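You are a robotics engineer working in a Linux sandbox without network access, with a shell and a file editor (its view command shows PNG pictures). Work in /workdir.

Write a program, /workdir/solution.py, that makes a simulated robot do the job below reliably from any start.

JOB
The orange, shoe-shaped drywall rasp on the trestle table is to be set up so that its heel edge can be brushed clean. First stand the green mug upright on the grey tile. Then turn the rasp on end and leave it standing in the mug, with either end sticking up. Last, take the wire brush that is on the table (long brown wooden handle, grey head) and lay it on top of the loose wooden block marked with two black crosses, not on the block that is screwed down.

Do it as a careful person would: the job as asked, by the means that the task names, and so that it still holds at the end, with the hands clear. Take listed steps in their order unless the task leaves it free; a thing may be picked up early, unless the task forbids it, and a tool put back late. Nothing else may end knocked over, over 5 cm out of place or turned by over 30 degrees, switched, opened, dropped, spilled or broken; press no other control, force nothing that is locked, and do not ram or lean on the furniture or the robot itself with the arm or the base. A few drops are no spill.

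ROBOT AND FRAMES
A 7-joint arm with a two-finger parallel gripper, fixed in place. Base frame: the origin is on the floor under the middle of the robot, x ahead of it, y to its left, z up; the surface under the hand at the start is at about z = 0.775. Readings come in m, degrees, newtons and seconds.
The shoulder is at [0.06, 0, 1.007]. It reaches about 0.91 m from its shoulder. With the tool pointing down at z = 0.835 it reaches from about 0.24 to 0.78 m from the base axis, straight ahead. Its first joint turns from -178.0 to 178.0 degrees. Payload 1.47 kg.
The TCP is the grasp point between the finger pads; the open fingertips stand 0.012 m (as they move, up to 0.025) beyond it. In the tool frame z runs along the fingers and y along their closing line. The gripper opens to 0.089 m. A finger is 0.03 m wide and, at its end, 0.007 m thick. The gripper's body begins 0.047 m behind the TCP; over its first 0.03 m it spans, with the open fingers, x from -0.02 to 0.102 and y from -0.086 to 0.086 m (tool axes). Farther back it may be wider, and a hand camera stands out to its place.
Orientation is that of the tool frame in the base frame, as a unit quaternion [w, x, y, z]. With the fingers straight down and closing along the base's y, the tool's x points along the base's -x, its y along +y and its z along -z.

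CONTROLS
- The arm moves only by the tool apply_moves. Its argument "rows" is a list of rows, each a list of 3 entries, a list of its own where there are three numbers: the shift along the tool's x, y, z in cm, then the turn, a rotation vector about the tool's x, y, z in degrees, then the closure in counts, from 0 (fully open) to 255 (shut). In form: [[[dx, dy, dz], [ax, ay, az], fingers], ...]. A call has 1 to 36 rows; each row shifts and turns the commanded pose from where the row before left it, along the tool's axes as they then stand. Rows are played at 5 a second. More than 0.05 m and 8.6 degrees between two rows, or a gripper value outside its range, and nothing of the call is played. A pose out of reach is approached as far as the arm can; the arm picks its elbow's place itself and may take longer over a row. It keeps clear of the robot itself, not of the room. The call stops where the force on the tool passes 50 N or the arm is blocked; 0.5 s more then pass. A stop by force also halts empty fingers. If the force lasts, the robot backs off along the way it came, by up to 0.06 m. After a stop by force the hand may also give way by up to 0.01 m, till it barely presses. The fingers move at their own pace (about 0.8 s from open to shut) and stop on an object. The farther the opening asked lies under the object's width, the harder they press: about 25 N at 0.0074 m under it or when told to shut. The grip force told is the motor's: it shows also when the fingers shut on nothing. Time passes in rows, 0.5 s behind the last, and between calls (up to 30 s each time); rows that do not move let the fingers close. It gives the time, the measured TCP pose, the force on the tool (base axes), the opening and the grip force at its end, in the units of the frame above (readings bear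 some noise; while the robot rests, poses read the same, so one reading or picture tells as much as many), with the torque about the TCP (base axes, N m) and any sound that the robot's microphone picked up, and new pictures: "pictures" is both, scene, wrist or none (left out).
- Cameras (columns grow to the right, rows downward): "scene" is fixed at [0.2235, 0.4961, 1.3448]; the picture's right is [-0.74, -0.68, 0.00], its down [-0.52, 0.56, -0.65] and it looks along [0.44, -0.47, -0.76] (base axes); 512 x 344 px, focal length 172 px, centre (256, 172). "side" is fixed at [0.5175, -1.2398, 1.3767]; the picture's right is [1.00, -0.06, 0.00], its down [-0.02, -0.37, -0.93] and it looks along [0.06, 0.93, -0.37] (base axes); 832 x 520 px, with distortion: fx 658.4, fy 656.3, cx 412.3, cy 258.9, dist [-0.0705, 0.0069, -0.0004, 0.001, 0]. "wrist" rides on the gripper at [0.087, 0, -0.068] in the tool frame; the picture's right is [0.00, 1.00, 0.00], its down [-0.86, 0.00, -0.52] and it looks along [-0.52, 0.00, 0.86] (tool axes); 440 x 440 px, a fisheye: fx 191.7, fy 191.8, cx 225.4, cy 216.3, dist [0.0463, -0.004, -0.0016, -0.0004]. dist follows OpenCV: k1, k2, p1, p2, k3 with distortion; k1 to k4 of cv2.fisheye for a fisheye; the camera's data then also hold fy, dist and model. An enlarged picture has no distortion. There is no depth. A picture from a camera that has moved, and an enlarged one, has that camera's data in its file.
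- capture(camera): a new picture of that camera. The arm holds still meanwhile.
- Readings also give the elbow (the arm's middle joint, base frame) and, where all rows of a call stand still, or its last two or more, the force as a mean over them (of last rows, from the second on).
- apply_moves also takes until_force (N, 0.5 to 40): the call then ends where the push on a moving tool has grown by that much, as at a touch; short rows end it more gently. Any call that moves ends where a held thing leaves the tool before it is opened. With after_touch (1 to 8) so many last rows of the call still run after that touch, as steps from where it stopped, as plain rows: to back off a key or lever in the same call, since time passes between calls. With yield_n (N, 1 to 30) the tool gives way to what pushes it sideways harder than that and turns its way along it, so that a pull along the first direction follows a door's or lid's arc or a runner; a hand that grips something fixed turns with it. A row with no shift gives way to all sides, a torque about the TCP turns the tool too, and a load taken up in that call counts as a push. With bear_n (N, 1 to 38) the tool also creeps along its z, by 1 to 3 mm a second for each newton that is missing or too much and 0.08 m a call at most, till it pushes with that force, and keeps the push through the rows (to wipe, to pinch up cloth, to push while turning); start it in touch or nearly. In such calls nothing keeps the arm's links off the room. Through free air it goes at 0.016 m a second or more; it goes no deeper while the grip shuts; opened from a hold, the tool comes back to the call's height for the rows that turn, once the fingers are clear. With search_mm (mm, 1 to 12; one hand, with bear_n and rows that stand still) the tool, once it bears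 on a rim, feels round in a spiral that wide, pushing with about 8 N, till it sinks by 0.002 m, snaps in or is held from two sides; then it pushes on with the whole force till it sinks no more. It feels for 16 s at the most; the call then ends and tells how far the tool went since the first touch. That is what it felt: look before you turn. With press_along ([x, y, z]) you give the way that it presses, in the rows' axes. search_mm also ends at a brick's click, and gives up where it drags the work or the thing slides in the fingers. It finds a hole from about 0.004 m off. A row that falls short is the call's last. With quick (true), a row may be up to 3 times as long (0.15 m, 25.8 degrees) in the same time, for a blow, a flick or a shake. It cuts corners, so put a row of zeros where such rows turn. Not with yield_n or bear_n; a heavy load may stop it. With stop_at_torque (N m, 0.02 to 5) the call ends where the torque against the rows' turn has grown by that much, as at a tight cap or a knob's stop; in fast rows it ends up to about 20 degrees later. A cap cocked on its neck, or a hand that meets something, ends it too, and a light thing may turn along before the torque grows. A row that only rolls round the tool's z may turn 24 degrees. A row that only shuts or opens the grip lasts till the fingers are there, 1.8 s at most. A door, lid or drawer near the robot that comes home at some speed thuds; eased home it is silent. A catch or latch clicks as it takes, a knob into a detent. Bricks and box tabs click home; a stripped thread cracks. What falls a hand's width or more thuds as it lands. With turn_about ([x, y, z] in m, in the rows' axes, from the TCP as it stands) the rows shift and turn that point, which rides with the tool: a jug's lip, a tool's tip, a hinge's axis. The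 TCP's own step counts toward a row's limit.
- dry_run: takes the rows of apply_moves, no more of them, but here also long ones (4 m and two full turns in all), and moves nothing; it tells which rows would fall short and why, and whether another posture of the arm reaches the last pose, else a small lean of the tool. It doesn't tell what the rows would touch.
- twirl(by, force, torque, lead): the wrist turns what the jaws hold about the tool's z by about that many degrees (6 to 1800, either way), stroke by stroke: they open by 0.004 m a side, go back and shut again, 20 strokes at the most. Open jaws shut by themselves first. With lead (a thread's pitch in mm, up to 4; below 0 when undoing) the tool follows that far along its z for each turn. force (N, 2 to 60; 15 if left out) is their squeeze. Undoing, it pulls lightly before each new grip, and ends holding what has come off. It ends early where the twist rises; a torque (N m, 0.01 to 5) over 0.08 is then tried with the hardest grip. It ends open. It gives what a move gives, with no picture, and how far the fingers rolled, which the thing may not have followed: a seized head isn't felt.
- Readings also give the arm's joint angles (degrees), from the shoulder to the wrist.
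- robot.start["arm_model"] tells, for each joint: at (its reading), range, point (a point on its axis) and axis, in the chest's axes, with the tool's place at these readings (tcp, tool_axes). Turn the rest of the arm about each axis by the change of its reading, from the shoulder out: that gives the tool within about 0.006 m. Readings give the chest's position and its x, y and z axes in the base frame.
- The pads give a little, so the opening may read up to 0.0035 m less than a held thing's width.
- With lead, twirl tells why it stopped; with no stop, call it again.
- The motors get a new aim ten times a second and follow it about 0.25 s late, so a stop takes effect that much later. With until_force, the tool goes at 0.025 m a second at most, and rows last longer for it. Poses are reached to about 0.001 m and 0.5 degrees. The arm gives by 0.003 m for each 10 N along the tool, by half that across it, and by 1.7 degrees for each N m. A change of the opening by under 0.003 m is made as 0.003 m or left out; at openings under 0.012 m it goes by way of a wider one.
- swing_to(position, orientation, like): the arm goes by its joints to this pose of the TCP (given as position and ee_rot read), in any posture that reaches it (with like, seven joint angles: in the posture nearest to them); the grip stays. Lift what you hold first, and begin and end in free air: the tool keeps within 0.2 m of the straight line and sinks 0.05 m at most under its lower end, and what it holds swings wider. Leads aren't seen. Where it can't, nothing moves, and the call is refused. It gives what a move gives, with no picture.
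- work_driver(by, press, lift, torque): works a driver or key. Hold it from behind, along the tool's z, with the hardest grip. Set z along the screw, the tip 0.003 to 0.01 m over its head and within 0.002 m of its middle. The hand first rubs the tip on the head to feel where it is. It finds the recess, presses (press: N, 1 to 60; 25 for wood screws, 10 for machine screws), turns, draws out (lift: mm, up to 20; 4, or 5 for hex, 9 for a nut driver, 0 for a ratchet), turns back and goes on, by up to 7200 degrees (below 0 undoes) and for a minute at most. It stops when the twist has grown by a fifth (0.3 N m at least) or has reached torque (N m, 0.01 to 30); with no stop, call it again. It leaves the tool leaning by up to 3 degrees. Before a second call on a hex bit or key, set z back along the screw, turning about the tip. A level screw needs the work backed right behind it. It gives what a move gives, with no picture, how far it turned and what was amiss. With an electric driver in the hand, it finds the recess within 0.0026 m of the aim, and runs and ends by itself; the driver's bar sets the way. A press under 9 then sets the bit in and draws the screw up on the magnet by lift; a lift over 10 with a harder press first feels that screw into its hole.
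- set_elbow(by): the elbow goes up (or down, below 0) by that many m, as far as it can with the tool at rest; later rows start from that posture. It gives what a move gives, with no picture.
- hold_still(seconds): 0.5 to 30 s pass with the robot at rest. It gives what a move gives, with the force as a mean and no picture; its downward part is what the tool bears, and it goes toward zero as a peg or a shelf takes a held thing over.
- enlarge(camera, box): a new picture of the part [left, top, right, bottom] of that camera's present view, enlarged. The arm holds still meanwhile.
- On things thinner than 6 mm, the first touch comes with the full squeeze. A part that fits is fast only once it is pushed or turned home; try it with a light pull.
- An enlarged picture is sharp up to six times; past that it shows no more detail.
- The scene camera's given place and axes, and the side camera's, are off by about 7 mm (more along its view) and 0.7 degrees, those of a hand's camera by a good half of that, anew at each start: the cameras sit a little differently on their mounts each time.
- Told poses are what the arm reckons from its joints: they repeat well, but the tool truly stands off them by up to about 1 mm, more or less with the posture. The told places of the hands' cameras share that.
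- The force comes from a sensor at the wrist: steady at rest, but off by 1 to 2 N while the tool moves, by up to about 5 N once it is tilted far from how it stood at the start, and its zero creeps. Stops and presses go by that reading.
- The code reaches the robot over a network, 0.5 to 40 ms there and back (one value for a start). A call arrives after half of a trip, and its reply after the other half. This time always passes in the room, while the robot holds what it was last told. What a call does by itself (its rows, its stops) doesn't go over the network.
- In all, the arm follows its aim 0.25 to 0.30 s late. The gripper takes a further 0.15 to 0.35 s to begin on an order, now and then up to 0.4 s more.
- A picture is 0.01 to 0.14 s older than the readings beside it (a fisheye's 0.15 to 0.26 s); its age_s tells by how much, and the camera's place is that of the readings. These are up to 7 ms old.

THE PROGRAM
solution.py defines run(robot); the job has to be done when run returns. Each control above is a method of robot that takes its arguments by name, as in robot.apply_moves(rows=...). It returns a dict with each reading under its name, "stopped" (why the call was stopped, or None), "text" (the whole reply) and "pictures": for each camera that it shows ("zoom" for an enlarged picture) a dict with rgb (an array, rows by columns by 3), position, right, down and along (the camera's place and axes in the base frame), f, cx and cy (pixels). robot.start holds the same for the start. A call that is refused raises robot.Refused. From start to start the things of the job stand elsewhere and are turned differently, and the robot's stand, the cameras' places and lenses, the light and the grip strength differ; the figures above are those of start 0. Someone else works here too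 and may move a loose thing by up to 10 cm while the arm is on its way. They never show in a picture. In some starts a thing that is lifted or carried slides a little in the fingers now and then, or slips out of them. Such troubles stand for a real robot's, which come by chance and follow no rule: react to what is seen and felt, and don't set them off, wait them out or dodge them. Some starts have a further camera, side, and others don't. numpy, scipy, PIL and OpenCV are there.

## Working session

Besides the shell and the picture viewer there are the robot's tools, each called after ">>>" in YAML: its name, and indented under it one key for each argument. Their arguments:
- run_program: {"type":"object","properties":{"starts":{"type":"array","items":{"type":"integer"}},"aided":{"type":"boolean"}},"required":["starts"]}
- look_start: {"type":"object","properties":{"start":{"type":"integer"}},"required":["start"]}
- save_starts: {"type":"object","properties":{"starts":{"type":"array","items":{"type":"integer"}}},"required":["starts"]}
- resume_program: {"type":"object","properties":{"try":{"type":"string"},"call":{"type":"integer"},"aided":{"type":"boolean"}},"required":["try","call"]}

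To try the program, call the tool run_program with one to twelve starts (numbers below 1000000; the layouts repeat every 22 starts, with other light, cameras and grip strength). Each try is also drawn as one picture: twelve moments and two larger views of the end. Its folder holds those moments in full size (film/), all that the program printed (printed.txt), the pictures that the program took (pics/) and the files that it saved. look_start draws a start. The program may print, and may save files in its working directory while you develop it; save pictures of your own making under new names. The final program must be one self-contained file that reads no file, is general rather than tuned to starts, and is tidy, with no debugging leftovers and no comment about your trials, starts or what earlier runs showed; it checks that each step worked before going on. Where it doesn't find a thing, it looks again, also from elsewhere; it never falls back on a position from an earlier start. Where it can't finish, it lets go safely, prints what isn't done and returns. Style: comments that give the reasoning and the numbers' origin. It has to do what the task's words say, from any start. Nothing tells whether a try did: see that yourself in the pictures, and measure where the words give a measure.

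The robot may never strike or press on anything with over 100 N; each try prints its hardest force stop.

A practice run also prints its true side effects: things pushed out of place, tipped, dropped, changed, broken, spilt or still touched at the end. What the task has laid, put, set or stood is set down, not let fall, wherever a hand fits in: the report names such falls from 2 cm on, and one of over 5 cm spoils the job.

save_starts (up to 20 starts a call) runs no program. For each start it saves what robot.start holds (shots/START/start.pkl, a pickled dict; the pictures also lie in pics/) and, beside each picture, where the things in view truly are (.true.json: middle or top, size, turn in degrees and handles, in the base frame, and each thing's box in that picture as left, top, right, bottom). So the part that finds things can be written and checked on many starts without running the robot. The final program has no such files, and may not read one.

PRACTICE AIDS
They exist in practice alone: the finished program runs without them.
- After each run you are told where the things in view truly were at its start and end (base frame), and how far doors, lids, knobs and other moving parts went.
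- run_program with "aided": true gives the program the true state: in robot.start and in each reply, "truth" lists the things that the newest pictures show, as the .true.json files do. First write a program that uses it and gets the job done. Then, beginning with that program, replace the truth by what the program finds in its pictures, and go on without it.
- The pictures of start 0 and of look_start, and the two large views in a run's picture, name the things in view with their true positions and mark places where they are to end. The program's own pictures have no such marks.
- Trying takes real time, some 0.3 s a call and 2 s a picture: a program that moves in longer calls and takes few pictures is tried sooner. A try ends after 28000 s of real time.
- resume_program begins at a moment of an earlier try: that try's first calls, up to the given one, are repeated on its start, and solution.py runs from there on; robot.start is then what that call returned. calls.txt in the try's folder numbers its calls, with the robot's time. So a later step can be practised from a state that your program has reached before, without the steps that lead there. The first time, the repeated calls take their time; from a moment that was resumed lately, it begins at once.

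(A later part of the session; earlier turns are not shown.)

>>> run_program:
  starts: [100,101,102,103,104,105,106,107,108,109,114,117]
  aided: true

```text
start 100: the program ran to its end; ended at 338 s after 194 calls; force stops 0; side effects: none; picture: runs/027_start100/film.png
truly, at the start (base frame, m): mug middle [0.492, 0.146, 0.822], turned 71.0 degrees; floor tile middle [0.393, 0.539, 0.779], turned 1.0 degrees; drywall rasp middle [0.607, 0.601, 0.798], turned 32.0 degrees; wire brush middle [0.438, -0.11, 0.788], turned 140.0 degrees; marked block middle [0.88, -0.01, 0.794], turned 10.0 degrees; battery pack middle [0.675, -0.17, 0.861], turned -90.0 degrees; carpenter pencil middle [0.59, 0.0, 0.779], turned 90.0 degrees; table charger switch middle [0.657, -0.25, 0.837], turned to -0.0 degrees (shut 0.0, open 52.0)
truly, at the end (base frame, m): mug middle [0.395, 0.556, 0.831], turned 85.0 degrees; floor tile middle [0.393, 0.539, 0.779], turned 1.0 degrees; drywall rasp middle [0.399, 0.532, 0.857], turned 134.0 degrees; wire brush middle [0.905, -0.003, 0.826], turned 170.0 degrees; marked block middle [0.88, -0.01, 0.794], turned 10.0 degrees; first cleat screw middle [0.65, 0.48, 0.819], slid to 0.0 (shut 0.0, open 0.01); wire nut middle [0.605, 0.28, 0.788], turned 0.0 degrees; wire nut middle [0.65, 0.305, 0.788], turned 0.0 degrees; screwdriver middle [0.69, 0.685, 0.787], turned 2.0 degrees
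truly, parts that move: table charger switch turns from 0 (shut) to 52 (open) degrees: -0 at the start, -0 to -0 on the way, -0 at the end; pack six release button turns from 0 (shut) to 12 (open) degrees: -0 at the start, -0 to -0 on the way, -0 at the end; screw gun direction switch slides from 0 (shut) to 8 (open) mm: 0 at the start, 0 to 0 on the way, 0 at the end; screw gun trigger slides from 0 (shut) to 8 (open) mm: -0 at the start, -0 to -0 on the way, -0 at the end; screw gun chuck turns from 0 (shut) to 360 (open) degrees: -0 at the start, -0 to -0 on the way, -0 at the end; third cleat screw slides from 0 (shut) to 16 (open) mm: -0 at the start, -0 to -0 on the way, -0 at the end; pack five release button turns from 0 (shut) to 12 (open) degrees: -0 at the start, -0 to -0 on the way, -0 at the end; first cleat screw slides from 0 (shut) to 10 (open) mm: 0 at the start, 0 to 0 on the way, 0 at the end
Trying again: a finger touched something beside the brush.

start 101: the program ran to its end; ended at 307 s after 179 calls; force stops 0; side effects: none; picture: runs/027_start101/film.png
truly, at the start (base frame, m): mug middle [0.35, -0.174, 0.822], turned -169.0 degrees; floor tile middle [0.648, 0.091, 0.779], turned 47.0 degrees; drywall rasp middle [0.845, -0.003, 0.798], turned 154.0 degrees; wire brush middle [0.204, -0.4, 0.788], turned 77.0 degrees; marked block middle [0.56, -0.681, 0.794], turned 133.0 degrees; carpenter pencil middle [0.417, -0.417, 0.779], turned 45.0 degrees; screw gun middle [0.588, -0.389, 0.809], turned 30.0 degrees; screw gun direction switch middle [0.584, -0.374, 0.812], slid to 0.0 (shut 0.0, open 0.008); battery pack middle [0.357, -0.597, 0.861], turned -135.0 degrees
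truly, at the end (base frame, m): mug middle [0.634, 0.077, 0.831], turned -139.0 degrees; floor tile middle [0.648, 0.091, 0.779], turned 47.0 degrees; drywall rasp middle [0.647, 0.077, 0.855], turned -90.0 degrees; wire brush middle [0.562, -0.685, 0.826], turned 130.0 degrees; marked block middle [0.56, -0.681, 0.794], turned 133.0 degrees; first cleat screw middle [0.799, -0.12, 0.819], slid to 0.0 (shut 0.0, open 0.01); second cleat screw middle [0.764, -0.155, 0.819], slid to 0.0 (shut 0.0, open 0.01); wire nut middle [0.626, -0.23, 0.788], turned -45.0 degrees; wire nut middle [0.675, -0.244, 0.788], turned -45.0 degrees; screwdriver middle [0.972, -0.003, 0.787], turned -43.0 degrees; screw gun chuck middle [0.644, -0.295, 0.807], turned to -0.0 degrees (shut 0.0, open 360.0)
truly, parts that move: screw gun direction switch slides from 0 (shut) to 8 (open) mm: 0 at the start, 0 to 0 on the way, 0 at the end; pack six release button turns from 0 (shut) to 12 (open) degrees: -0 at the start, -0 to -0 on the way, -0 at the end; table charger switch turns from 0 (shut) to 52 (open) degrees: -0 at the start, -0 to -0 on the way, -0 at the end; screw gun trigger slides from 0 (shut) to 8 (open) mm: -0 at the start, -0 to -0 on the way, -0 at the end; screw gun chuck turns from 0 (shut) to 360 (open) degrees: -0 at the start, -0 to -0 on the way, -0 at the end; third cleat screw slides from 0 (shut) to 16 (open) mm: -0 at the start, -0 to -0 on the way, -0 at the end; first cleat screw slides from 0 (shut) to 10 (open) mm: 0 at the start, 0 to 0 on the way, 0 at the end; second cleat screw slides from 0 (shut) to 10 (open) mm: 0 at the start, 0 to 0 on the way, 0 at the end

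start 102: the program ran to its end; ended at 392 s after 231 calls; force stops 0; side effects: none; picture: runs/027_start102/film.png
truly, at the start (base frame, m): mug middle [0.334, -0.263, 0.822], turned 119.0 degrees; floor tile middle [0.652, -0.059, 0.779], turned -145.0 degrees; drywall rasp middle [0.898, -0.035, 0.798], turned -40.0 degrees; wire brush middle [0.145, -0.36, 0.788], turned 29.0 degrees; marked block middle [0.615, -0.629, 0.794], turned -35.0 degrees; carpenter pencil middle [0.417, -0.417, 0.779], turned 45.0 degrees; battery pack middle [0.357, -0.597, 0.861], turned -135.0 degrees; table charger switch middle [0.288, -0.641, 0.837], turned to -0.0 degrees (shut 0.0, open 52.0); screw gun middle [0.588, -0.389, 0.809], turned 30.0 degrees; screw gun direction switch middle [0.584, -0.374, 0.812], slid to 0.0 (shut 0.0, open 0.008); table charger middle [0.333, -0.615, 0.803], turned -135.0 degrees
truly, at the end (base frame, m): mug middle [0.635, -0.06, 0.831], turned 179.0 degrees; floor tile middle [0.652, -0.059, 0.779], turned -145.0 degrees; drywall rasp middle [0.65, -0.067, 0.857], turned 69.0 degrees; wire brush middle [0.597, -0.614, 0.826], turned 155.0 degrees; marked block middle [0.615, -0.629, 0.794], turned -35.0 degrees; second cleat screw middle [0.764, -0.155, 0.819], slid to 0.0 (shut 0.0, open 0.01); wire nut middle [0.626, -0.23, 0.788], turned -45.0 degrees; first cleat screw middle [0.799, -0.12, 0.819], slid to 0.0 (shut 0.0, open 0.01); wire nut middle [0.675, -0.244, 0.788], turned -45.0 degrees; screw gun chuck middle [0.644, -0.295, 0.807], turned to -0.0 degrees (shut 0.0, open 360.0); screw gun direction switch middle [0.584, -0.374, 0.812], slid to 0.0 (shut 0.0, open 0.008); screw gun middle [0.588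, -0.389, 0.809], turned 30.0 degrees; screw gun trigger middle [0.607, -0.389, 0.809], slid to -0.0 (shut 0.0, open 0.008); single wall box middle [0.806, -0.311, 0.81], turned -35.0 degrees; screwdriver middle [0.972, -0.003, 0.787], turned -43.0 degrees; seam tape roll middle [0.955, -0.148, 0.799], turned -45.0 degrees
truly, parts that move: table charger switch turns from 0 (shut) to 52 (open) degrees: -0 at the start, -0 to -0 on the way, -0 at the end; screw gun direction switch slides from 0 (shut) to 8 (open) mm: 0 at the start, 0 to 0 on the way, 0 at the end; pack six release button turns from 0 (shut) to 12 (open) degrees: -0 at the start, -0 to -0 on the way, -0 at the end; screw gun trigger slides from 0 (shut) to 8 (open) mm: -0 at the start, -0 to -0 on the way, -0 at the end; screw gun chuck turns from 0 (shut) to 360 (open) degrees: -0 at the start, -0 to -0 on the way, -0 at the end; third cleat screw slides from 0 (shut) to 16 (open) mm: -0 at the start, -0 to -0 on the way, -0 at the end; first cleat screw slides from 0 (shut) to 10 (open) mm: 0 at the start, 0 to 0 on the way, 0 at the end; second cleat screw slides from 0 (shut) to 10 (open) mm: 0 at the start, 0 to 0 on the way, 0 at the end
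Trying again: the mug is no longer where it was.
Trying again: the mug slipped out of the fingers.
Trying again: the brush slipped out of the fingers.

start 103: the program ran to its end; ended at 313 s after 183 calls; force stops 0; side effects: none; picture: runs/027_start103/film.png
truly, at the start (base frame, m): mug middle [0.333, -0.342, 0.822], turned 145.0 degrees; floor tile middle [0.531, -0.094, 0.779], turned -116.0 degrees; drywall rasp middle [0.848, 0.034, 0.798], turned 131.0 degrees; wire brush middle [0.156, -0.484, 0.788], turned -148.0 degrees; marked block middle [0.615, -0.629, 0.794], turned -35.0 degrees; screw gun direction switch middle [0.584, -0.374, 0.812], slid to 0.0 (shut 0.0, open 0.008); screw gun middle [0.588, -0.389, 0.809], turned 30.0 degrees; screw gun chuck middle [0.644, -0.295, 0.807], turned to -0.0 degrees (shut 0.0, open 360.0); screw gun trigger middle [0.607, -0.389, 0.809], slid to -0.0 (shut 0.0, open 0.008); carpenter pencil middle [0.417, -0.417, 0.779], turned 45.0 degrees; wire nut middle [0.626, -0.23, 0.788], turned -45.0 degrees
truly, at the end (base frame, m): mug middle [0.514, -0.095, 0.831], turned -180.0 degrees; floor tile middle [0.531, -0.094, 0.779], turned -116.0 degrees; drywall rasp middle [0.528, -0.106, 0.855], turned -112.0 degrees; wire brush middle [0.639, -0.642, 0.826], turned 146.0 degrees; marked block middle [0.615, -0.629, 0.794], turned -35.0 degrees; wire nut middle [0.626, -0.23, 0.788], turned -45.0 degrees; screw gun chuck middle [0.644, -0.295, 0.807], turned to -0.0 degrees (shut 0.0, open 360.0); wire nut middle [0.675, -0.244, 0.788], turned -45.0 degrees; third cleat screw middle [0.728, -0.191, 0.808], slid to -0.0 (shut 0.0, open 0.016); second cleat screw middle [0.764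, -0.155, 0.819], slid to 0.0 (shut 0.0, open 0.01); screw gun middle [0.588, -0.389, 0.809], turned 30.0 degrees; screw gun direction switch middle [0.584, -0.374, 0.812], slid to 0.0 (shut 0.0, open 0.008); first cleat screw middle [0.799, -0.12, 0.819], slid to 0.0 (shut 0.0, open 0.01); screw gun trigger middle [0.607, -0.389, 0.809], slid to -0.0 (shut 0.0, open 0.008); carpenter pencil middle [0.417, -0.417, 0.779], turned 45.0 degrees
truly, parts that move: screw gun direction switch slides from 0 (shut) to 8 (open) mm: 0 at the start, 0 to 0 on the way, 0 at the end; screw gun chuck turns from 0 (shut) to 360 (open) degrees: -0 at the start, -0 to -0 on the way, -0 at the end; screw gun trigger slides from 0 (shut) to 8 (open) mm: -0 at the start, -0 to -0 on the way, -0 at the end; pack six release button turns from 0 (shut) to 12 (open) degrees: -0 at the start, -0 to -0 on the way, -0 at the end; table charger switch turns from 0 (shut) to 52 (open) degrees: -0 at the start, -0 to -0 on the way, -0 at the end; third cleat screw slides from 0 (shut) to 16 (open) mm: -0 at the start, -0 to -0 on the way, -0 at the end; pack five release button turns from 0 (shut) to 12 (open) degrees: -0 at the start, -0 to -0 on the way, -0 at the end; first cleat screw slides from 0 (shut) to 10 (open) mm: 0 at the start, 0 to 0 on the way, 0 at the end

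start 104: the program ran to its end; ended at 431 s after 242 calls; force stops 0; side effects: none; picture: runs/027_start104/film.png
truly, at the start (base frame, m): mug middle [0.365, -0.247, 0.822], turned -98.0 degrees; floor tile middle [0.519, -0.116, 0.779], turned -146.0 degrees; drywall rasp middle [0.844, -0.019, 0.798], turned 115.0 degrees; wire brush middle [0.1, -0.484, 0.788], turned -165.0 degrees; marked block middle [0.615, -0.629, 0.794], turned -35.0 degrees
truly, at the end (base frame, m): mug middle [0.53, -0.131, 0.831], turned -48.0 degrees; floor tile middle [0.519, -0.116, 0.779], turned -146.0 degrees; drywall rasp middle [0.515, -0.13, 0.855], turned -104.0 degrees; wire brush middle [0.618, -0.629, 0.826], turned 145.0 degrees; marked block middle [0.615, -0.629, 0.794], turned -35.0 degrees; wire nut middle [0.626, -0.23, 0.788], turned -45.0 degrees; screw gun chuck middle [0.644, -0.295, 0.807], turned to -0.0 degrees (shut 0.0, open 360.0); wire nut middle [0.675, -0.244, 0.788], turned -45.0 degrees; third cleat screw middle [0.728, -0.191, 0.808], slid to -0.0 (shut 0.0, open 0.016); screw gun middle [0.588, -0.389, 0.809], turned 30.0 degrees; screw gun direction switch middle [0.584, -0.374, 0.812], slid to 0.0 (shut 0.0, open 0.008); second cleat screw middle [0.764, -0.155, 0.819], slid to 0.0 (shut 0.0, open 0.01); screw gun trigger middle [0.607, -0.389, 0.809], slid to -0.0 (shut 0.0, open 0.008); carpenter pencil middle [0.417, -0.417, 0.779], turned 45.0 degrees; first cleat screw middle [0.799, -0.12, 0.819], slid to 0.0 (shut 0.0, open 0.01)
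truly, parts that move: screw gun chuck turns from 0 (shut) to 360 (open) degrees: -0 at the start, -0 to -0 on the way, -0 at the end; third cleat screw slides from 0 (shut) to 16 (open) mm: -0 at the start, -0 to -0 on the way, -0 at the end; screw gun direction switch slides from 0 (shut) to 8 (open) mm: 0 at the start, 0 to 0 on the way, 0 at the end; screw gun trigger slides from 0 (shut) to 8 (open) mm: -0 at the start, -0 to -0 on the way, -0 at the end; pack six release button turns from 0 (shut) to 12 (open) degrees: -0 at the start, -0 to -0 on the way, -0 at the end; table charger switch turns from 0 (shut) to 52 (open) degrees: -0 at the start, -0 to -0 on the way, -0 at the end; pack five release button turns from 0 (shut) to 12 (open) degrees: -0 at the start, -0 to -0 on the way, -0 at the end; second cleat screw slides from 0 (shut) to 10 (open) mm: 0 at the start, 0 to 0 on the way, 0 at the end
Trying again: the brush slipped out of the fingers.
Trying again: the brush slipped out of the fingers.
Trying again: the brush slipped out of the fingers.

start 105: the program ran to its end; ended at 785 s after 489 calls; force stops 0; side effects: none; picture: runs/027_start105/film.png
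truly, at the start (base frame, m): mug middle [0.467, 0.233, 0.822], turned 147.0 degrees; floor tile middle [0.431, 0.534, 0.779], turned 94.0 degrees; drywall rasp middle [0.602, 0.599, 0.798], turned 4.0 degrees; wire brush middle [0.539, -0.337, 0.788], turned -106.0 degrees; marked block middle [0.88, -0.01, 0.794], turned 10.0 degrees; carpenter pencil middle [0.59, 0.0, 0.779], turned 90.0 degrees; screw gun middle [0.691, 0.141, 0.809], turned 75.0 degrees; battery pack middle [0.675, -0.17, 0.861], turned -90.0 degrees; screw gun direction switch middle [0.678, 0.148, 0.812], slid to 0.0 (shut 0.0, open 0.008)
truly, at the end (base frame, m): mug middle [0.401, 0.523, 0.831], turned -160.0 degrees; floor tile middle [0.431, 0.534, 0.779], turned 94.0 degrees; drywall rasp middle [0.505, 0.605, 0.804], turned -20.0 degrees; wire brush middle [0.539, -0.337, 0.788], turned -106.0 degrees; marked block middle [0.88, -0.01, 0.794], turned 10.0 degrees; screwdriver middle [0.69, 0.685, 0.787], turned 2.0 degrees; seam tape roll middle [0.78, 0.57, 0.799], turned 0.0 degrees; wire nut middle [0.605, 0.28, 0.788], turned 0.0 degrees; single wall box middle [0.79, 0.35, 0.81], turned 10.0 degrees; screw gun chuck middle [0.664, 0.246, 0.807], turned to -0.0 degrees (shut 0.0, open 360.0); mesh tape roll middle [0.93, 0.61, 0.851], turned 0.0 degrees; screw box middle [0.88, 0.39, 0.872], turned -70.0 degrees; paper joint tape roll middle [0.93, 0.61, 0.801], turned 0.0 degrees; screw box middle [0.88, 0.39, 0.807], turned -80.0 degrees
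truly, parts that move: screw gun direction switch slides from 0 (shut) to 8 (open) mm: 0 at the start, 0 to 0 on the way, 0 at the end; screw gun chuck turns from 0 (shut) to 360 (open) degrees: -0 at the start, -0 to -0 on the way, -0 at the end; third cleat screw slides from 0 (shut) to 16 (open) mm: -0 at the start, -0 to -0 on the way, -0 at the end; screw gun trigger slides from 0 (shut) to 8 (open) mm: -0 at the start, -0 to -0 on the way, -0 at the end; pack six release button turns from 0 (shut) to 12 (open) degrees: -0 at the start, -0 to -0 on the way, -0 at the end; table charger switch turns from 0 (shut) to 52 (open) degrees: -0 at the start, -0 to -0 on the way, -0 at the end; pack five release button turns from 0 (shut) to 12 (open) degrees: -0 at the start, -0 to -0 on the way, -0 at the end; first cleat screw slides from 0 (shut) to 10 (open) mm: 0 at the start, 0 to 0 on the way, 0 at the end
Trying again: the rasp slipped out of the fingers.
Trying again: the rasp is no longer where it was.
Trying again: the rasp is no longer where it was.
Trying again: the rasp is no longer where it was.
Trying again: the rasp is no longer where it was.
Trying again: the rasp is not between the fingers.
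Trying again: the rasp is no longer where it was.
Trying again: the rasp is no longer where it was.
Trying again: the rasp is no longer where it was.
Trying again: the rasp is no longer where it was.
Trying again: the rasp is not between the fingers.
Trying again: the rasp is not between the fingers.
Trying again: the rasp is no longer where it was.
Trying again: the rasp is no longer where it was.
Trying again: the rasp is not between the fingers.
Trying again: the rasp is not between the fingers.
Trying again: the rasp is no longer where it was.
Not done: stand the rasp in the mug.
Not done: lay the brush on the marked block.

start 106: the program ran to its end; ended at 349 s after 200 calls; force stops 0; side effects: none; picture: runs/027_start106/film.png
truly, at the start (base frame, m): mug middle [0.3, -0.3, 0.822], turned 145.0 degrees; floor tile middle [0.673, 0.095, 0.779], turned 108.0 degrees; drywall rasp middle [0.898, -0.035, 0.798], turned -40.0 degrees; wire brush middle [0.106, -0.593, 0.788], turned -94.0 degrees; marked block middle [0.603, -0.677, 0.794], turned -57.0 degrees; battery pack middle [0.357, -0.597, 0.861], turned -135.0 degrees; carpenter pencil middle [0.417, -0.417, 0.779], turned 45.0 degrees; pack six release button middle [0.317, -0.638, 0.86], turned to -0.0 degrees (shut 0.0, open 12.0); table charger switch middle [0.288, -0.641, 0.837], turned to -0.0 degrees (shut 0.0, open 52.0); table charger middle [0.333, -0.615, 0.803], turned -135.0 degrees
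truly, at the end (base frame, m): mug middle [0.656, 0.089, 0.831], turned -166.0 degrees; floor tile middle [0.673, 0.095, 0.779], turned 108.0 degrees; drywall rasp middle [0.674, 0.085, 0.857], turned 95.0 degrees; wire brush middle [0.586, -0.647, 0.826], turned -35.0 degrees; marked block middle [0.603, -0.677, 0.794], turned -57.0 degrees; first cleat screw middle [0.799, -0.12, 0.819], slid to 0.0 (shut 0.0, open 0.01); wire nut middle [0.626, -0.23, 0.788], turned -45.0 degrees; wire nut middle [0.675, -0.244, 0.788], turned -45.0 degrees; screwdriver middle [0.972, -0.003, 0.787], turned -43.0 degrees; screw gun chuck middle [0.644, -0.295, 0.807], turned to -0.0 degrees (shut 0.0, open 360.0)
truly, parts that move: pack six release button turns from 0 (shut) to 12 (open) degrees: -0 at the start, -0 to -0 on the way, -0 at the end; table charger switch turns from 0 (shut) to 52 (open) degrees: -0 at the start, -0 to -0 on the way, -0 at the end; screw gun direction switch slides from 0 (shut) to 8 (open) mm: 0 at the start, 0 to 0 on the way, 0 at the end; screw gun trigger slides from 0 (shut) to 8 (open) mm: -0 at the start, -0 to -0 on the way, -0 at the end; screw gun chuck turns from 0 (shut) to 360 (open) degrees: -0 at the start, -0 to -0 on the way, -0 at the end; third cleat screw slides from 0 (shut) to 16 (open) mm: -0 at the start, -0 to -0 on the way, -0 at the end; pack five release button turns from 0 (shut) to 12 (open) degrees: -0 at the start, -0 to -0 on the way, -0 at the end; first cleat screw slides from 0 (shut) to 10 (open) mm: 0 at the start, 0 to 0 on the way, 0 at the end
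Trying again: the rasp slipped out of the fingers.

start 107: the program ran to its end; ended at 310 s after 188 calls; force stops 0; side effects: none; picture: runs/027_start107/film.png
truly, at the start (base frame, m): mug middle [0.363, -0.179, 0.822], turned 131.0 degrees; floor tile middle [0.496, -0.067, 0.779], turned 160.0 degrees; drywall rasp middle [0.866, -0.039, 0.798], turned 127.0 degrees; wire brush middle [0.328, -0.286, 0.788], turned -47.0 degrees; marked block middle [0.615, -0.629, 0.794], turned -35.0 degrees
truly, at the end (base frame, m): mug middle [0.479, -0.064, 0.831], turned 161.0 degrees; floor tile middle [0.496, -0.067, 0.779], turned 160.0 degrees; drywall rasp middle [0.493, -0.081, 0.855], turned -102.0 degrees; wire brush middle [0.627, -0.637, 0.826], turned -35.0 degrees; marked block middle [0.615, -0.629, 0.794], turned -35.0 degrees; wire nut middle [0.626, -0.23, 0.788], turned -45.0 degrees; screw gun chuck middle [0.644, -0.295, 0.807], turned to -0.0 degrees (shut 0.0, open 360.0); wire nut middle [0.675, -0.244, 0.788], turned -45.0 degrees; third cleat screw middle [0.728, -0.191, 0.808], slid to -0.0 (shut 0.0, open 0.016); second cleat screw middle [0.764, -0.155, 0.819], slid to 0.0 (shut 0.0, open 0.01); screw gun middle [0.588, -0.389, 0.809], turned 30.0 degrees; screw gun direction switch middle [0.584, -0.374, 0.812], slid to 0.0 (shut 0.0, open 0.008); first cleat screw middle [0.799, -0.12, 0.819], slid to 0.0 (shut 0.0, open 0.01); screw gun trigger middle [0.607, -0.389, 0.809], slid to -0.0 (shut 0.0, open 0.008); carpenter pencil middle [0.417, -0.417, 0.779], turned 45.0 degrees
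truly, parts that move: screw gun chuck turns from 0 (shut) to 360 (open) degrees: -0 at the start, -0 to -0 on the way, -0 at the end; third cleat screw slides from 0 (shut) to 16 (open) mm: -0 at the start, -0 to -0 on the way, -0 at the end; screw gun direction switch slides from 0 (shut) to 8 (open) mm: 0 at the start, 0 to 0 on the way, 0 at the end; screw gun trigger slides from 0 (shut) to 8 (open) mm: -0 at the start, -0 to -0 on the way, -0 at the end; table charger switch turns from 0 (shut) to 52 (open) degrees: -0 at the start, -0 to -0 on the way, -0 at the end; pack six release button turns from 0 (shut) to 12 (open) degrees: -0 at the start, -0 to -0 on the way, -0 at the end; second cleat screw slides from 0 (shut) to 10 (open) mm: 0 at the start, 0 to 0 on the way, 0 at the end; first cleat screw slides from 0 (shut) to 10 (open) mm: 0 at the start, 0 to 0 on the way, 0 at the end
Trying again: the rasp is no longer where it was.

start 108: the program ran to its end; ended at 383 s after 233 calls; force stops 0; side effects: none; picture: runs/027_start108/film.png
truly, at the start (base frame, m): mug middle [0.387, 0.162, 0.822], turned -107.0 degrees; floor tile middle [0.451, 0.365, 0.779], turned -126.0 degrees; drywall rasp middle [0.583, 0.577, 0.798], turned -133.0 degrees; wire brush middle [0.451, -0.214, 0.788], turned -179.0 degrees; marked block middle [0.912, -0.039, 0.794], turned -177.0 degrees
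truly, at the end (base frame, m): mug middle [0.446, 0.349, 0.831], turned -106.0 degrees; floor tile middle [0.451, 0.365, 0.779], turned -126.0 degrees; drywall rasp middle [0.441, 0.372, 0.855], turned 150.0 degrees; wire brush middle [0.903, -0.035, 0.826], turned -176.0 degrees; marked block middle [0.912, -0.039, 0.794], turned -177.0 degrees; wire nut middle [0.605, 0.28, 0.788], turned 0.0 degrees; third cleat screw middle [0.65, 0.38, 0.808], slid to -0.0 (shut 0.0, open 0.016); second cleat screw middle [0.65, 0.43, 0.819], slid to 0.0 (shut 0.0, open 0.01); wire nut middle [0.65, 0.305, 0.788], turned 0.0 degrees; screw gun chuck middle [0.664, 0.246, 0.807], turned to -0.0 degrees (shut 0.0, open 360.0); first cleat screw middle [0.65, 0.48, 0.819], slid to 0.0 (shut 0.0, open 0.01); screw gun direction switch middle [0.678, 0.148, 0.812], slid to 0.0 (shut 0.0, open 0.008); screw gun middle [0.691, 0.141, 0.809], turned 75.0 degrees; screw gun trigger middle [0.704, 0.154, 0.809], slid to -0.0 (shut 0.0, open 0.008)
truly, parts that move: screw gun chuck turns from 0 (shut) to 360 (open) degrees: -0 at the start, -0 to -0 on the way, -0 at the end; third cleat screw slides from 0 (shut) to 16 (open) mm: -0 at the start, -0 to -0 on the way, -0 at the end; screw gun direction switch slides from 0 (shut) to 8 (open) mm: 0 at the start, 0 to 0 on the way, 0 at the end; screw gun trigger slides from 0 (shut) to 8 (open) mm: -0 at the start, -0 to -0 on the way, -0 at the end; pack six release button turns from 0 (shut) to 12 (open) degrees: -0 at the start, -0 to -0 on the way, -0 at the end; table charger switch turns from 0 (shut) to 52 (open) degrees: -0 at the start, -0 to -0 on the way, -0 at the end; pack five release button turns from 0 (shut) to 12 (open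) degrees: -0 at the start, -0 to -0 on the way, -0 at the end; first cleat screw slides from 0 (shut) to 10 (open) mm: 0 at the start, 0 to 0 on the way, 0 at the end
Trying again: the brush is no longer where it was.
Trying again: the brush slipped out of the fingers.
Trying again: no pose with room for the hand is within reach.

start 109: the program ran to its end; ended at 325 s after 187 calls; force stops 0; side effects: none; picture: runs/027_start109/film.png
truly, at the start (base frame, m): mug middle [0.262, -0.334, 0.822], turned 114.0 degrees; floor tile middle [0.549, -0.008, 0.779], turned 132.0 degrees; drywall rasp middle [0.866, -0.005, 0.798], turned 121.0 degrees; wire brush middle [0.064, -0.535, 0.788], turned -142.0 degrees; marked block middle [0.589, -0.674, 0.794], turned 131.0 degrees
truly, at the end (base frame, m): mug middle [0.532, -0.004, 0.831], turned 163.0 degrees; floor tile middle [0.549, -0.008, 0.779], turned 132.0 degrees; drywall rasp middle [0.548, -0.021, 0.855], turned -99.0 degrees; wire brush middle [0.582, -0.667, 0.826], turned 160.0 degrees; marked block middle [0.589, -0.674, 0.794], turned 131.0 degrees; wire nut middle [0.626, -0.23, 0.788], turned -45.0 degrees; second cleat screw middle [0.764, -0.155, 0.819], slid to 0.0 (shut 0.0, open 0.01); wire nut middle [0.675, -0.244, 0.788], turned -45.0 degrees; first cleat screw middle [0.799, -0.12, 0.819], slid to 0.0 (shut 0.0, open 0.01); screw gun chuck middle [0.644, -0.295, 0.807], turned to -0.0 degrees (shut 0.0, open 360.0); screw gun direction switch middle [0.584, -0.374, 0.812], slid to 0.0 (shut 0.0, open 0.008); screw gun middle [0.588, -0.389, 0.809], turned 30.0 degrees
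truly, parts that move: pack six release button turns from 0 (shut) to 12 (open) degrees: -0 at the start, -0 to -0 on the way, -0 at the end; table charger switch turns from 0 (shut) to 52 (open) degrees: -0 at the start, -0 to -0 on the way, -0 at the end; screw gun direction switch slides from 0 (shut) to 8 (open) mm: 0 at the start, 0 to 0 on the way, 0 at the end; screw gun trigger slides from 0 (shut) to 8 (open) mm: -0 at the start, -0 to -0 on the way, -0 at the end; screw gun chuck turns from 0 (shut) to 360 (open) degrees: -0 at the start, -0 to -0 on the way, -0 at the end; third cleat screw slides from 0 (shut) to 16 (open) mm: -0 at the start, -0 to -0 on the way, -0 at the end; first cleat screw slides from 0 (shut) to 10 (open) mm: 0 at the start, 0 to 0 on the way, 0 at the end; second cleat screw slides from 0 (shut) to 10 (open) mm: 0 at the start, 0 to 0 on the way, 0 at the end

start 114: the program ran to its end; ended at 310 s after 183 calls; force stops 0; side effects: none; picture: runs/027_start114/film.png
truly, at the start (base frame, m): mug middle [0.409, -0.197, 0.822], turned -79.0 degrees; floor tile middle [0.716, 0.071, 0.779], turned -17.0 degrees; drywall rasp middle [0.898, -0.035, 0.798], turned -40.0 degrees; wire brush middle [0.139, -0.491, 0.788], turned -80.0 degrees; marked block middle [0.582, -0.681, 0.794], turned -37.0 degrees
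truly, at the end (base frame, m): mug middle [0.723, 0.069, 0.831], turned -21.0 degrees; floor tile middle [0.716, 0.071, 0.779], turned -17.0 degrees; drywall rasp middle [0.704, 0.066, 0.859], turned 86.0 degrees; wire brush middle [0.583, -0.678, 0.826], turned -36.0 degrees; marked block middle [0.582, -0.681, 0.794], turned -37.0 degrees; first cleat screw middle [0.799, -0.12, 0.819], slid to 0.0 (shut 0.0, open 0.01); screwdriver middle [0.973, -0.003, 0.787], turned -43.0 degrees; wire nut middle [0.626, -0.23, 0.788], turned -45.0 degrees; wire nut middle [0.675, -0.244, 0.788], turned -45.0 degrees; screw gun chuck middle [0.644, -0.295, 0.807], turned to -0.0 degrees (shut 0.0, open 360.0); seam tape roll middle [0.955, -0.148, 0.799], turned -45.0 degrees
truly, parts that move: screw gun chuck turns from 0 (shut) to 360 (open) degrees: -0 at the start, -0 to -0 on the way, -0 at the end; third cleat screw slides from 0 (shut) to 16 (open) mm: -0 at the start, -0 to -0 on the way, -0 at the end; screw gun direction switch slides from 0 (shut) to 8 (open) mm: 0 at the start, 0 to 0 on the way, 0 at the end; screw gun trigger slides from 0 (shut) to 8 (open) mm: -0 at the start, -0 to -0 on the way, -0 at the end; pack six release button turns from 0 (shut) to 12 (open) degrees: -0 at the start, -0 to -0 on the way, -0 at the end; table charger switch turns from 0 (shut) to 52 (open) degrees: -0 at the start, -0 to -0 on the way, -0 at the end; first cleat screw slides from 0 (shut) to 10 (open) mm: 0 at the start, 0 to 0 on the way, 0 at the end; pack five release button turns from 0 (shut) to 12 (open) degrees: -0 at the start, -0 to -0 on the way, -0 at the end
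Trying again: the rasp is no longer where it was.

start 117: the program ran to its end; ended at 312 s after 188 calls; force stops 0; side effects: none; picture: runs/027_start117/film.png
truly, at the start (base frame, m): mug middle [0.395, 0.204, 0.822], turned -124.0 degrees; floor tile middle [0.415, 0.545, 0.779], turned 91.0 degrees; drywall rasp middle [0.635, 0.582, 0.798], turned -177.0 degrees; wire brush middle [0.425, 0.061, 0.788], turned -171.0 degrees; marked block middle [0.941, -0.031, 0.794], turned 171.0 degrees
truly, at the end (base frame, m): mug middle [0.408, 0.528, 0.831], turned -116.0 degrees; floor tile middle [0.415, 0.545, 0.779], turned 91.0 degrees; drywall rasp middle [0.424, 0.536, 0.855], turned -45.0 degrees; wire brush middle [0.906, -0.022, 0.826], turned -159.0 degrees; marked block middle [0.941, -0.031, 0.794], turned 171.0 degrees; first cleat screw middle [0.65, 0.48, 0.819], slid to 0.0 (shut 0.0, open 0.01); wire nut middle [0.605, 0.28, 0.788], turned 0.0 degrees; screwdriver middle [0.69, 0.685, 0.787], turned 2.0 degrees; wire nut middle [0.65, 0.305, 0.788], turned 0.0 degrees; screw gun chuck middle [0.664, 0.246, 0.807], turned to -0.0 degrees (shut 0.0, open 360.0)
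truly, parts that move: screw gun chuck turns from 0 (shut) to 360 (open) degrees: -0 at the start, -0 to -0 on the way, -0 at the end; third cleat screw slides from 0 (shut) to 16 (open) mm: -0 at the start, -0 to -0 on the way, -0 at the end; screw gun direction switch slides from 0 (shut) to 8 (open) mm: 0 at the start, 0 to 0 on the way, 0 at the end; screw gun trigger slides from 0 (shut) to 8 (open) mm: -0 at the start, -0 to -0 on the way, -0 at the end; pack six release button turns from 0 (shut) to 12 (open) degrees: -0 at the start, -0 to -0 on the way, -0 at the end; table charger switch turns from 0 (shut) to 52 (open) degrees: -0 at the start, -0 to -0 on the way, -0 at the end; pack five release button turns from 0 (shut) to 12 (open) degrees: -0 at the start, -0 to -0 on the way, -0 at the end; first cleat screw slides from 0 (shut) to 10 (open) mm: 0 at the start, 0 to 0 on the way, 0 at the end
Trying again: the mug is no longer where it was.
```

```bash
cd /workdir; grep -E "PRINT|SHORT|LOWELBOW|orange|spot rasp|prop |choose|straighten|felt" runs/027_start105/notes.txt | cut -c1-160 | sed -n 5,60p; echo; grep -E "PRINT|SHORT|LOWELBOW|spot brush|choose|straighten|felt|STOP" runs/027_start100/notes.txt | cut -c1-200 | tail -22; echo;  grep -E "PRINT|SHORT|LOWELBOW|spot brush|choose|straighten|felt|dry [^o]" runs/027_start108/notes.txt | cut -c1-180 | tail -n +8 | head -50
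```

```text
[c102 v38] spot rasp F([602.6, 600.5, 775.0] rv[0.0, 0.0, 3.8]) 1.0000 ERR [0.6, 1.5] -0.2 tilt 0
[c102 v38] choose [0.5525, 0.5972, 0.8113, 3.8197, 25.0, 0.0] 0.0193
[c106 v39] spot rasp F([603.8, 599.3, 775.0] rv[0.0, 0.0, 4.1]) 1.0000 ERR [1.8, 0.3] 0.1 tilt 0
[c108 v40] spot rasp F([603.1, 599.3, 775.0] rv[0.0, 0.0, 4.1]) 1.0000 ERR [1.1, 0.3] 0.1 tilt 0
[c110 v40] choose [0.4297, 0.5178, 0.9124, -50.0, -65.0351, 0.0] 0.0229
[c112 v40] PRINT Trying again: the rasp slipped out of the fingers.
[c117 v42] orange 0.0000
[c119 v43] spot rasp F([497.4, 586.8, 806.5] rv[27.4, 115.6, 109.7]) 0.5753 ERR [-7.6, -18.2] -6.7 tilt 96
[c121 v44] spot rasp F([495.7, 586.1, 806.5] rv[26.1, 116.5, 110.5]) 0.5217 ERR [-9.3, -18.9] -5.3 tilt 96
[c123 v45] spot rasp F([495.9, 570.0, 829.9] rv[-175.4, 22.9, 21.5]) 0.3951 ERR [-9.1, -35.0] 5.1 tilt 96
[c168 v60] spot rasp F([498.5, 587.1, 806.5] rv[21.5, 119.4, 113.3]) 1.0000 ERR [-6.5, -17.9] -0.4 tilt 96
[c176 v64] prop rasp F([496.5, 588.1, 806.5] rv[23.0, 118.4, 112.4]) 0.7241 0.7241 -0.0149 0.0007 1.0000
[c176 v64] prop rasp F([509.4, 614.6, 775.0] rv[0.0, 0.0, 161.3]) 0.4676 0.4676 0.0048 0.0048 0.8556
[c176 v64] prop rasp F([496.6, 588.1, 806.5] rv[23.8, 117.9, 111.9]) 0.7069 0.7069 -0.0149 0.0018 1.0000
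[c176 v64] prop rasp F([516.1, 630.1, 797.5] rv[90.6, -24.6, -23.4]) 0.6296 0.6296 -0.0048 0.0016 0.9444
[c176 v64] prop rasp F([498.5, 570.3, 829.9] rv[-174.0, 29.2, 21.4]) 0.4867 0.4867 -0.0065 -0.0034 0.5881
[c176 v64] prop rasp F([506.0, 610.1, 775.5] rv[5.5, -0.9, 158.6]) 0.7000 0.7000 -0.0044 0.0054 0.8222
[c176 v64] prop rasp F([496.5, 588.7, 806.5] rv[22.8, 118.6, 112.5]) 0.7552 0.7552 -0.0149 -0.0016 1.0000
[c176 v64] prop rasp F([516.0, 630.3, 797.5] rv[90.6, -24.6, -23.4]) 0.6148 0.6148 -0.0058 -0.0037 0.9444
[c176 v64] spot rasp F([496.5, 588.7, 806.5] rv[22.8, 118.6, 112.5]) propped ERR [-8.5, -16.3] -1.8 tilt 96
[c176 v64] choose [0.5204, 0.6012, 0.8252, 158.2455, 15.0, -24.0] 0.0053
[c180 v65] spot rasp F([495.1, 584.7, 806.5] rv[30.4, 113.6, 107.8]) 0.6162 ERR [-9.9, -20.3] -9.9 tilt 96
[c180 v65] spot rasp F([500.8, 592.0, 806.5] rv[21.7, 119.2, 113.2]) 0.5083 outline ERR [-4.2, -13.0] -0.7 tilt 96
[c180 v65] PRINT Trying again: the rasp is no longer where it was.
[c185 v67] orange 0.0000
[c187 v68] spot rasp F([498.5, 590.3, 806.5] rv[22.0, 119.1, 113.0]) 0.9733 ERR [-6.5, -14.7] -0.9 tilt 96
[c195 v72] prop rasp F([496.5, 588.3, 806.5] rv[22.8, 118.6, 112.5]) 0.7345 0.7345 -0.0132 0.0001 1.0000
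[c195 v72] prop rasp F([505.4, 609.2, 781.5] rv[1.8, -0.5, 157.8]) 0.5376 0.6678 0.0048 0.0081 0.8167
[c195 v72] prop rasp F([496.3, 588.4, 806.5] rv[23.5, 118.2, 112.1]) 0.7345 0.7345 -0.0149 0.0018 1.0000
[c195 v72] prop rasp F([515.8, 629.6, 797.5] rv[90.9, -23.1, -21.9]) 0.6544 0.6544 -0.0048 0.0016 0.9722
[c195 v72] prop rasp F([495.5, 571.4, 829.9] rv[-174.0, 29.0, 21.4]) 0.4706 0.4706 -0.0129 -0.0004 0.5789
[c195 v72] prop rasp F([505.5, 609.8, 777.7] rv[7.4, -1.1, 158.7]) 0.6929 0.7011 -0.0039 0.0093 0.8167
[c195 v72] prop rasp F([496.5, 588.3, 806.5] rv[23.0, 118.4, 112.4]) 0.7345 0.7345 -0.0166 0.0035 1.0000
[c195 v72] prop rasp F([515.8, 630.0, 797.5] rv[90.8, -23.5, -22.3]) 0.6434 0.6434 -0.0064 0.0011 0.9667
[c195 v72] spot rasp F([496.5, 588.3, 806.5] rv[22.8, 118.6, 112.5]) propped ERR [-8.5, -16.7] -1.8 tilt 96
[c195 v72] choose [0.5204, 0.6007, 0.8252, 158.2455, 15.0, -24.0] 0.0053
[c199 v73] spot rasp F([495.5, 585.0, 806.5] rv[30.6, 113.4, 107.6]) 0.5941 ERR [-9.5, -20.0] -10.2 tilt 96
[c199 v73] spot rasp F([500.8, 592.3, 806.5] rv[22.5, 118.8, 112.7]) 0.5124 outline ERR [-4.2, -12.7] -1.5 tilt 96
[c199 v73] PRINT Trying again: the rasp is no longer where it was.
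[c204 v75] orange 0.0000
[c206 v76] spot rasp F([498.5, 590.3, 806.5] rv[22.8, 118.6, 112.5]) 1.0000 ERR [-6.5, -14.7] -1.8 tilt 96
[c214 v80] prop rasp F([496.5, 588.3, 806.5] rv[22.8, 118.6, 112.5]) 0.7276 0.7276 -0.0149 0.0018 1.0000
[c214 v80] prop rasp F([506.1, 609.4, 778.8] rv[2.4, -0.6, 157.9]) 0.5269 0.6890 0.0016 0.0060 0.8278
[c214 v80] prop rasp F([496.8, 588.3, 806.5] rv[22.8, 118.6, 112.5]) 0.7345 0.7345 -0.0172 0.0029 1.0000
[c214 v80] prop rasp F([516.5, 630.3, 797.5] rv[90.6, -24.4, -23.2]) 0.6250 0.6250 -0.0064 0.0000 0.9611
[c214 v80] prop rasp F([490.8, 573.8, 829.9] rv[29.4, 163.6, -3.6]) 0.4499 0.4499 -0.0314 0.0114 0.4952
[c214 v80] prop rasp F([505.6, 609.7, 776.6] rv[7.4, -1.3, 158.4]) 0.7179 0.6929 -0.0049 0.0082 0.8278
[c214 v80] prop rasp F([496.8, 588.2, 806.5] rv[23.0, 118.4, 112.4]) 0.7241 0.7241 -0.0149 0.0018 1.0000
[c214 v80] prop rasp F([516.3, 630.4, 797.5] rv[90.7, -24.0, -22.8]) 0.6250 0.6250 -0.0048 0.0016 0.9611
[c214 v80] spot rasp F([496.8, 588.3, 806.5] rv[22.8, 118.6, 112.5]) propped ERR [-8.2, -16.7] -1.8 tilt 96
[c214 v80] choose [0.5207, 0.6007, 0.8252, 158.2455, 15.0, -24.0] 0.0053
[c218 v81] spot rasp F([495.5, 585.0, 806.5] rv[30.4, 113.6, 107.8]) 0.6200 ERR [-9.5, -20.0] -9.9 tilt 96
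[c218 v81] spot rasp F([501.1, 591.6, 806.5] rv[22.0, 119.1, 113.0]) 0.5124 outline ERR [-3.9, -13.4] -0.9 tilt 96
[c218 v81] PRINT Trying again: the rasp is no longer where it was.
[c223 v83] orange 0.0000
[c225 v84] spot rasp F([498.1, 590.2, 806.5] rv[22.0, 119.1, 113.0]) 0.9867 ERR [-6.9, -14.8] -0.9 tilt 96

[c84 v33] choose [0.4863, 0.1285, 0.85, 44.8028, 15.0, 0.0] 0.0231
[c92 v35] choose [0.3939, 0.5392, 0.8587, 59.806, 15.039, 0.0128] 0.0231
[c96 v36] STOP t: 149.5 | position: [0.3941, 0.5389, 0.8681] | ee_rot: [-0.066, 0.86, 0.493, 0.115] | wrist_force: [0.0, 0.5, -2.3] | mean force: [0.69, 0.36, -1.66] | torque: [-0.06, 0.01, 0.0] | wid
[c102 v38] choose [0.5591, 0.5711, 0.8112, 31.9219, 30.0, 0.0] 0.0251
[c110 v40] choose [0.4036, 0.5255, 0.9189, -50.0, -60.3001, 0.0] 0.0221
[c115 v41] STOP t: 185.0 | position: [0.404, 0.5258, 0.9183] | ee_rot: [-0.21, 0.786, -0.366, -0.452] | wrist_force: [1.1, 3.5, -2.7] | torque: [0.0, 0.38, 0.41] | width: 0.0383 | finger_force: 22.8 |
[c134 v49] spot brush F([440.2, -110.6, 775.0] rv[0.0, 0.0, 139.7]) 0.9760 ERR [2.2, -0.6] -0.3 tilt 0
[c142 v53] spot brush F([440.2, -110.6, 775.0] rv[0.0, 0.0, 140.2]) 0.9625 ERR [2.2, -0.6] 0.2 tilt 0
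[c150 v57] choose [0.4215, -0.095, 0.8068, -39.8457, 39.0, 0.0] 0.0518
[c154 v58] spot brush F([437.8, -109.3, 775.0] rv[0.0, 0.0, 140.2]) 1.0000 ERR [-0.2, 0.7] 0.2 tilt 0
[c155 v58] STOP t: 262.4 | position: [0.4206, -0.0941, 0.8287] | ee_rot: [0.119, 0.885, -0.324, 0.311] | wrist_force: [-1.5, -2.1, 3.6] | torque: [0.3, 0.1, 0.18] | width: 0.0459 | finger_force: 0.5 |
[c157 v58] PRINT Trying again: a finger touched something beside the brush.
[c162 v60] spot brush F([482.5, -164.6, 775.0] rv[0.0, 0.0, 139.6]) 0.8839 ERR [1.5, 0.4] -0.4 tilt 0
[c170 v64] spot brush F([482.5, -165.6, 775.0] rv[0.0, 0.0, 139.6]) 0.9157 ERR [1.5, -0.6] -0.4 tilt 0
[c170 v64] choose [0.464, -0.1498, 0.8068, -40.4334, 39.0, 0.0] 0.0521
[c174 v65] spot brush F([480.5, -164.6, 775.0] rv[0.0, 0.0, 139.6]) 1.0000 ERR [-0.5, 0.4] -0.4 tilt 0
[c176 v66] spot brush F([478.7, -163.7, 775.0] rv[0.0, 0.0, 140.2]) 0.8851 ERR [-2.3, 1.3] 0.2 tilt 0
[c178 v66] choose [0.8803, 0.0009, 0.845, -9.7345, 38.8914, 0.0] 0.0331
[c183 v67] STOP t: 316.8 | position: [0.8809, 0.0011, 0.8455] | ee_rot: [0.028, 0.938, -0.082, 0.334] | wrist_force: [-0.6, -1.5, 0.9] | torque: [0.14, -0.03, 0.15] | width: 0.0221 | finger_force: 22.
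[c188 v68] spot brush F([906.9, -3.0, 813.0] rv[0.0, 0.0, 170.5]) 0.8817 ERR [1.9, -0.0] 0.5 tilt 0
[c190 v69] straighten [0.3326, 0.4613, 0.9971, 54.4207, 13.5634, 0.0014] [-19.2, 13.0, 83.8, 113.3, -18.9, 52.9, 18.5]

[c143 v53] spot brush F([433.0, -164.4, 775.0] rv[0.0, 0.0, 5.8]) 0.0000 ERR [1.0, -19.4] -173.2 tilt 0
[c143 v53] spot brush F([458.6, -210.1, 775.0] rv[0.0, 0.0, 178.6]) 0.0000 outline ERR [26.6, -65.1] -0.4 tilt 0
[c143 v53] PRINT Trying again: the brush is no longer where it was.
[c143 v53] straighten [0.4285, -0.2106, 0.8669, 1.233, 38.8997, 0.0506] [34.8, -28.5, -75.0, 161.4, 5.9, -2.4, -52.6]
[c150 v55] spot brush F([429.9, -141.9, 775.0] rv[0.0, 0.0, 178.8]) 0.7892 ERR [-2.1, 3.1] -0.2 tilt 0
[c158 v59] spot brush F([429.2, -141.9, 775.0] rv[0.0, 0.0, 179.2]) 0.7730 ERR [-2.8, 3.1] 0.2 tilt 0
[c158 v59] choose [0.4049, -0.1416, 0.8068, -0.767, 39.0, 0.0] 0.0553
[c162 v60] spot brush F([429.9, -141.6, 775.0] rv[0.0, 0.0, 179.1]) 0.9955 ERR [-2.1, 3.4] 0.1 tilt 0
[c164 v61] spot brush F([429.6, -141.2, 775.0] rv[0.0, 0.0, 178.8]) 0.8618 ERR [-2.4, 3.8] -0.2 tilt 0
[c166 v61] choose [0.8777, -0.0361, 0.8451, 3.581, 39.1533, -0.0] 0.0361
[c168 v61] PRINT Trying again: the brush slipped out of the fingers.
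[c173 v63] spot brush F([444.5, -112.7, 787.4] rv[-6.0, -132.2, 116.9]) 0.8488 ERR [5.5, 20.3] -0.2 tilt 0
[c181 v67] spot brush F([441.4, -130.4, 775.0] rv[0.0, 0.0, 176.1]) propped ERR [2.4, 2.6] 1.1 tilt 0
[c181 v67] choose [0.4171, -0.1287, 0.8068, -3.9012, 39.0, 0.0] 0.0556
[c185 v68] spot brush F([437.7, -130.1, 775.0] rv[0.0, 0.0, 175.5]) 0.9398 ERR [-1.3, 2.9] 0.5 tilt 0
[c187 v69] spot brush F([437.4, -129.1, 775.0] rv[0.0, 0.0, 174.8]) 0.8367 ERR [-1.6, 3.9] -0.2 tilt 0
[c189 v69] choose [0.8774, -0.0355, 0.8449, 4.2972, 39.0407, -0.0] 0.0361
[c190 v69] dry would fall short: row 19, 20, 21, 22 (row 19: the arm is stretched; short by 0.016 m and 0.0 degrees; another posture of the arm reaches the last pose)
[c190 v69] choose [0.8774, -0.0314, 0.8449, -5.7028, 39.0407, 0.0] 0.0352
[c191 v69] dry would fall short: row 19, 20, 21, 22 (row 19: the arm is stretched; short by 0.013 m and 0.0 degrees; another posture of the arm reaches the last pose)
[c191 v69] choose [0.878, -0.0396, 0.8449, 14.2972, 39.0407, 0.0] 0.0352
[c192 v69] dry would fall short: row 19, 20, 21, 22 (row 19: the arm is stretched; short by 0.023 m and 1.0 degrees; another posture of the arm reaches the last pose)
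[c192 v69] choose [0.8782, -0.0273, 0.8449, -15.7028, 39.0407, 0.0] 0.0343
[c193 v69] dry would fall short: row 19, 20, 21, 22 (row 19: joint 7 at its end (1 is at the shoulder); short by 0.016 m and 0.0 degrees; another posture of the arm reaches the las
[c193 v69] choose [0.8797, -0.0235, 0.8449, -25.7028, 39.0407, 0.0] 0.0333
[c194 v69] dry would fall short: row 18, 19, 20, 21, 22 (row 18: joint 7 at its end (1 is at the shoulder); short by 0.011 m and 1.0 degrees; another posture of the arm reaches the
[c194 v69] choose [0.8674, -0.0444, 0.8449, 24.2972, 39.0407, 0.0] 0.0331
[c195 v69] dry would fall short: row 17, 18, 19, 20, 21 (row 17: the arm is stretched; short by 0.011 m and 1.0 degrees; another posture of the arm reaches the last pose)
[c195 v69] choose [0.8575, -0.049, 0.8449, 34.2972, 39.0407, -0.0] 0.0254
[c196 v69] dry would fall short: row 17, 18, 19, 20, 21 (row 17: the arm is stretched; short by 0.016 m and 1.0 degrees; another posture of the arm reaches the last pose)
[c196 v69] choose [0.8698, -0.0208, 0.8449, -35.7028, 39.0407, -0.0] 0.0194
[c197 v69] dry would fall short: row 17, 18, 19, 20, 21 (row 17: joint 7 at its end (1 is at the shoulder); short by 0.025 m and 2.0 degrees; another posture of the arm reaches the
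[c197 v69] choose [0.8601, -0.0522, 0.8449, 44.2972, 39.0407, 0.0] -0.9971
[c198 v69] dry would fall short: row 16, 17, 18, 19, 20, 21 (row 16: the arm is stretched; short by 0.009 m and 1.0 degrees; another posture of the arm reaches the last pose)
[c198 v69] choose [0.8605, -0.0186, 0.8449, -45.7028, 39.0407, 0.0] -1.0020
[c199 v69] dry would fall short: row 15, 16, 17, 18, 19, 20, 21 (row 15: joint 7 at its end (1 is at the shoulder); short by 0.006 m and 1.0 degrees; another posture of the arm rea
[c199 v69] choose [0.8518, -0.0168, 0.8449, -55.7028, 39.0407, 0.0] -1.0232
[c200 v69] dry would fall short: row 14, 15, 16, 17, 18, 19, 20, 21 (row 14: joint 7 at its end (1 is at the shoulder); short by 0.005 m and 1.0 degrees; another posture of the arm
[c200 v69] PRINT Trying again: no pose with room for the hand is within reach.
[c204 v69] straighten [0.393, -0.1262, 0.8632, -4.602, 39.0434, 0.0511] [63.6, 22.5, -114.5, 166.1, -77.4, -46.6, 44.8]
[c211 v71] spot brush F([440.8, -127.1, 775.0] rv[0.0, 0.0, 175.4]) 0.8554 ERR [1.8, 3.9] 0.4 tilt 0
[c211 v71] choose [0.4166, -0.1252, 0.8068, -4.553, 39.0, 0.0] 0.0556
[c215 v72] spot brush F([437.2, -127.2, 775.0] rv[0.0, 0.0, 175.5]) 0.9767 ERR [-1.8, 3.8] 0.5 tilt 0
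[c217 v73] spot brush F([436.8, -126.8, 775.0] rv[0.0, 0.0, 175.0]) 0.8415 ERR [-2.2, 4.2] 0.0 tilt 0
[c219 v73] choose [0.8774, -0.036, 0.8448, 4.0585, 38.9385, 0.0] 0.0361
[c229 v75] spot brush F([905.4, -30.9, 813.0] rv[-0.0, -0.0, -175.8]) 0.8967 ERR [2.4, 4.1] 0.2 tilt 0
```

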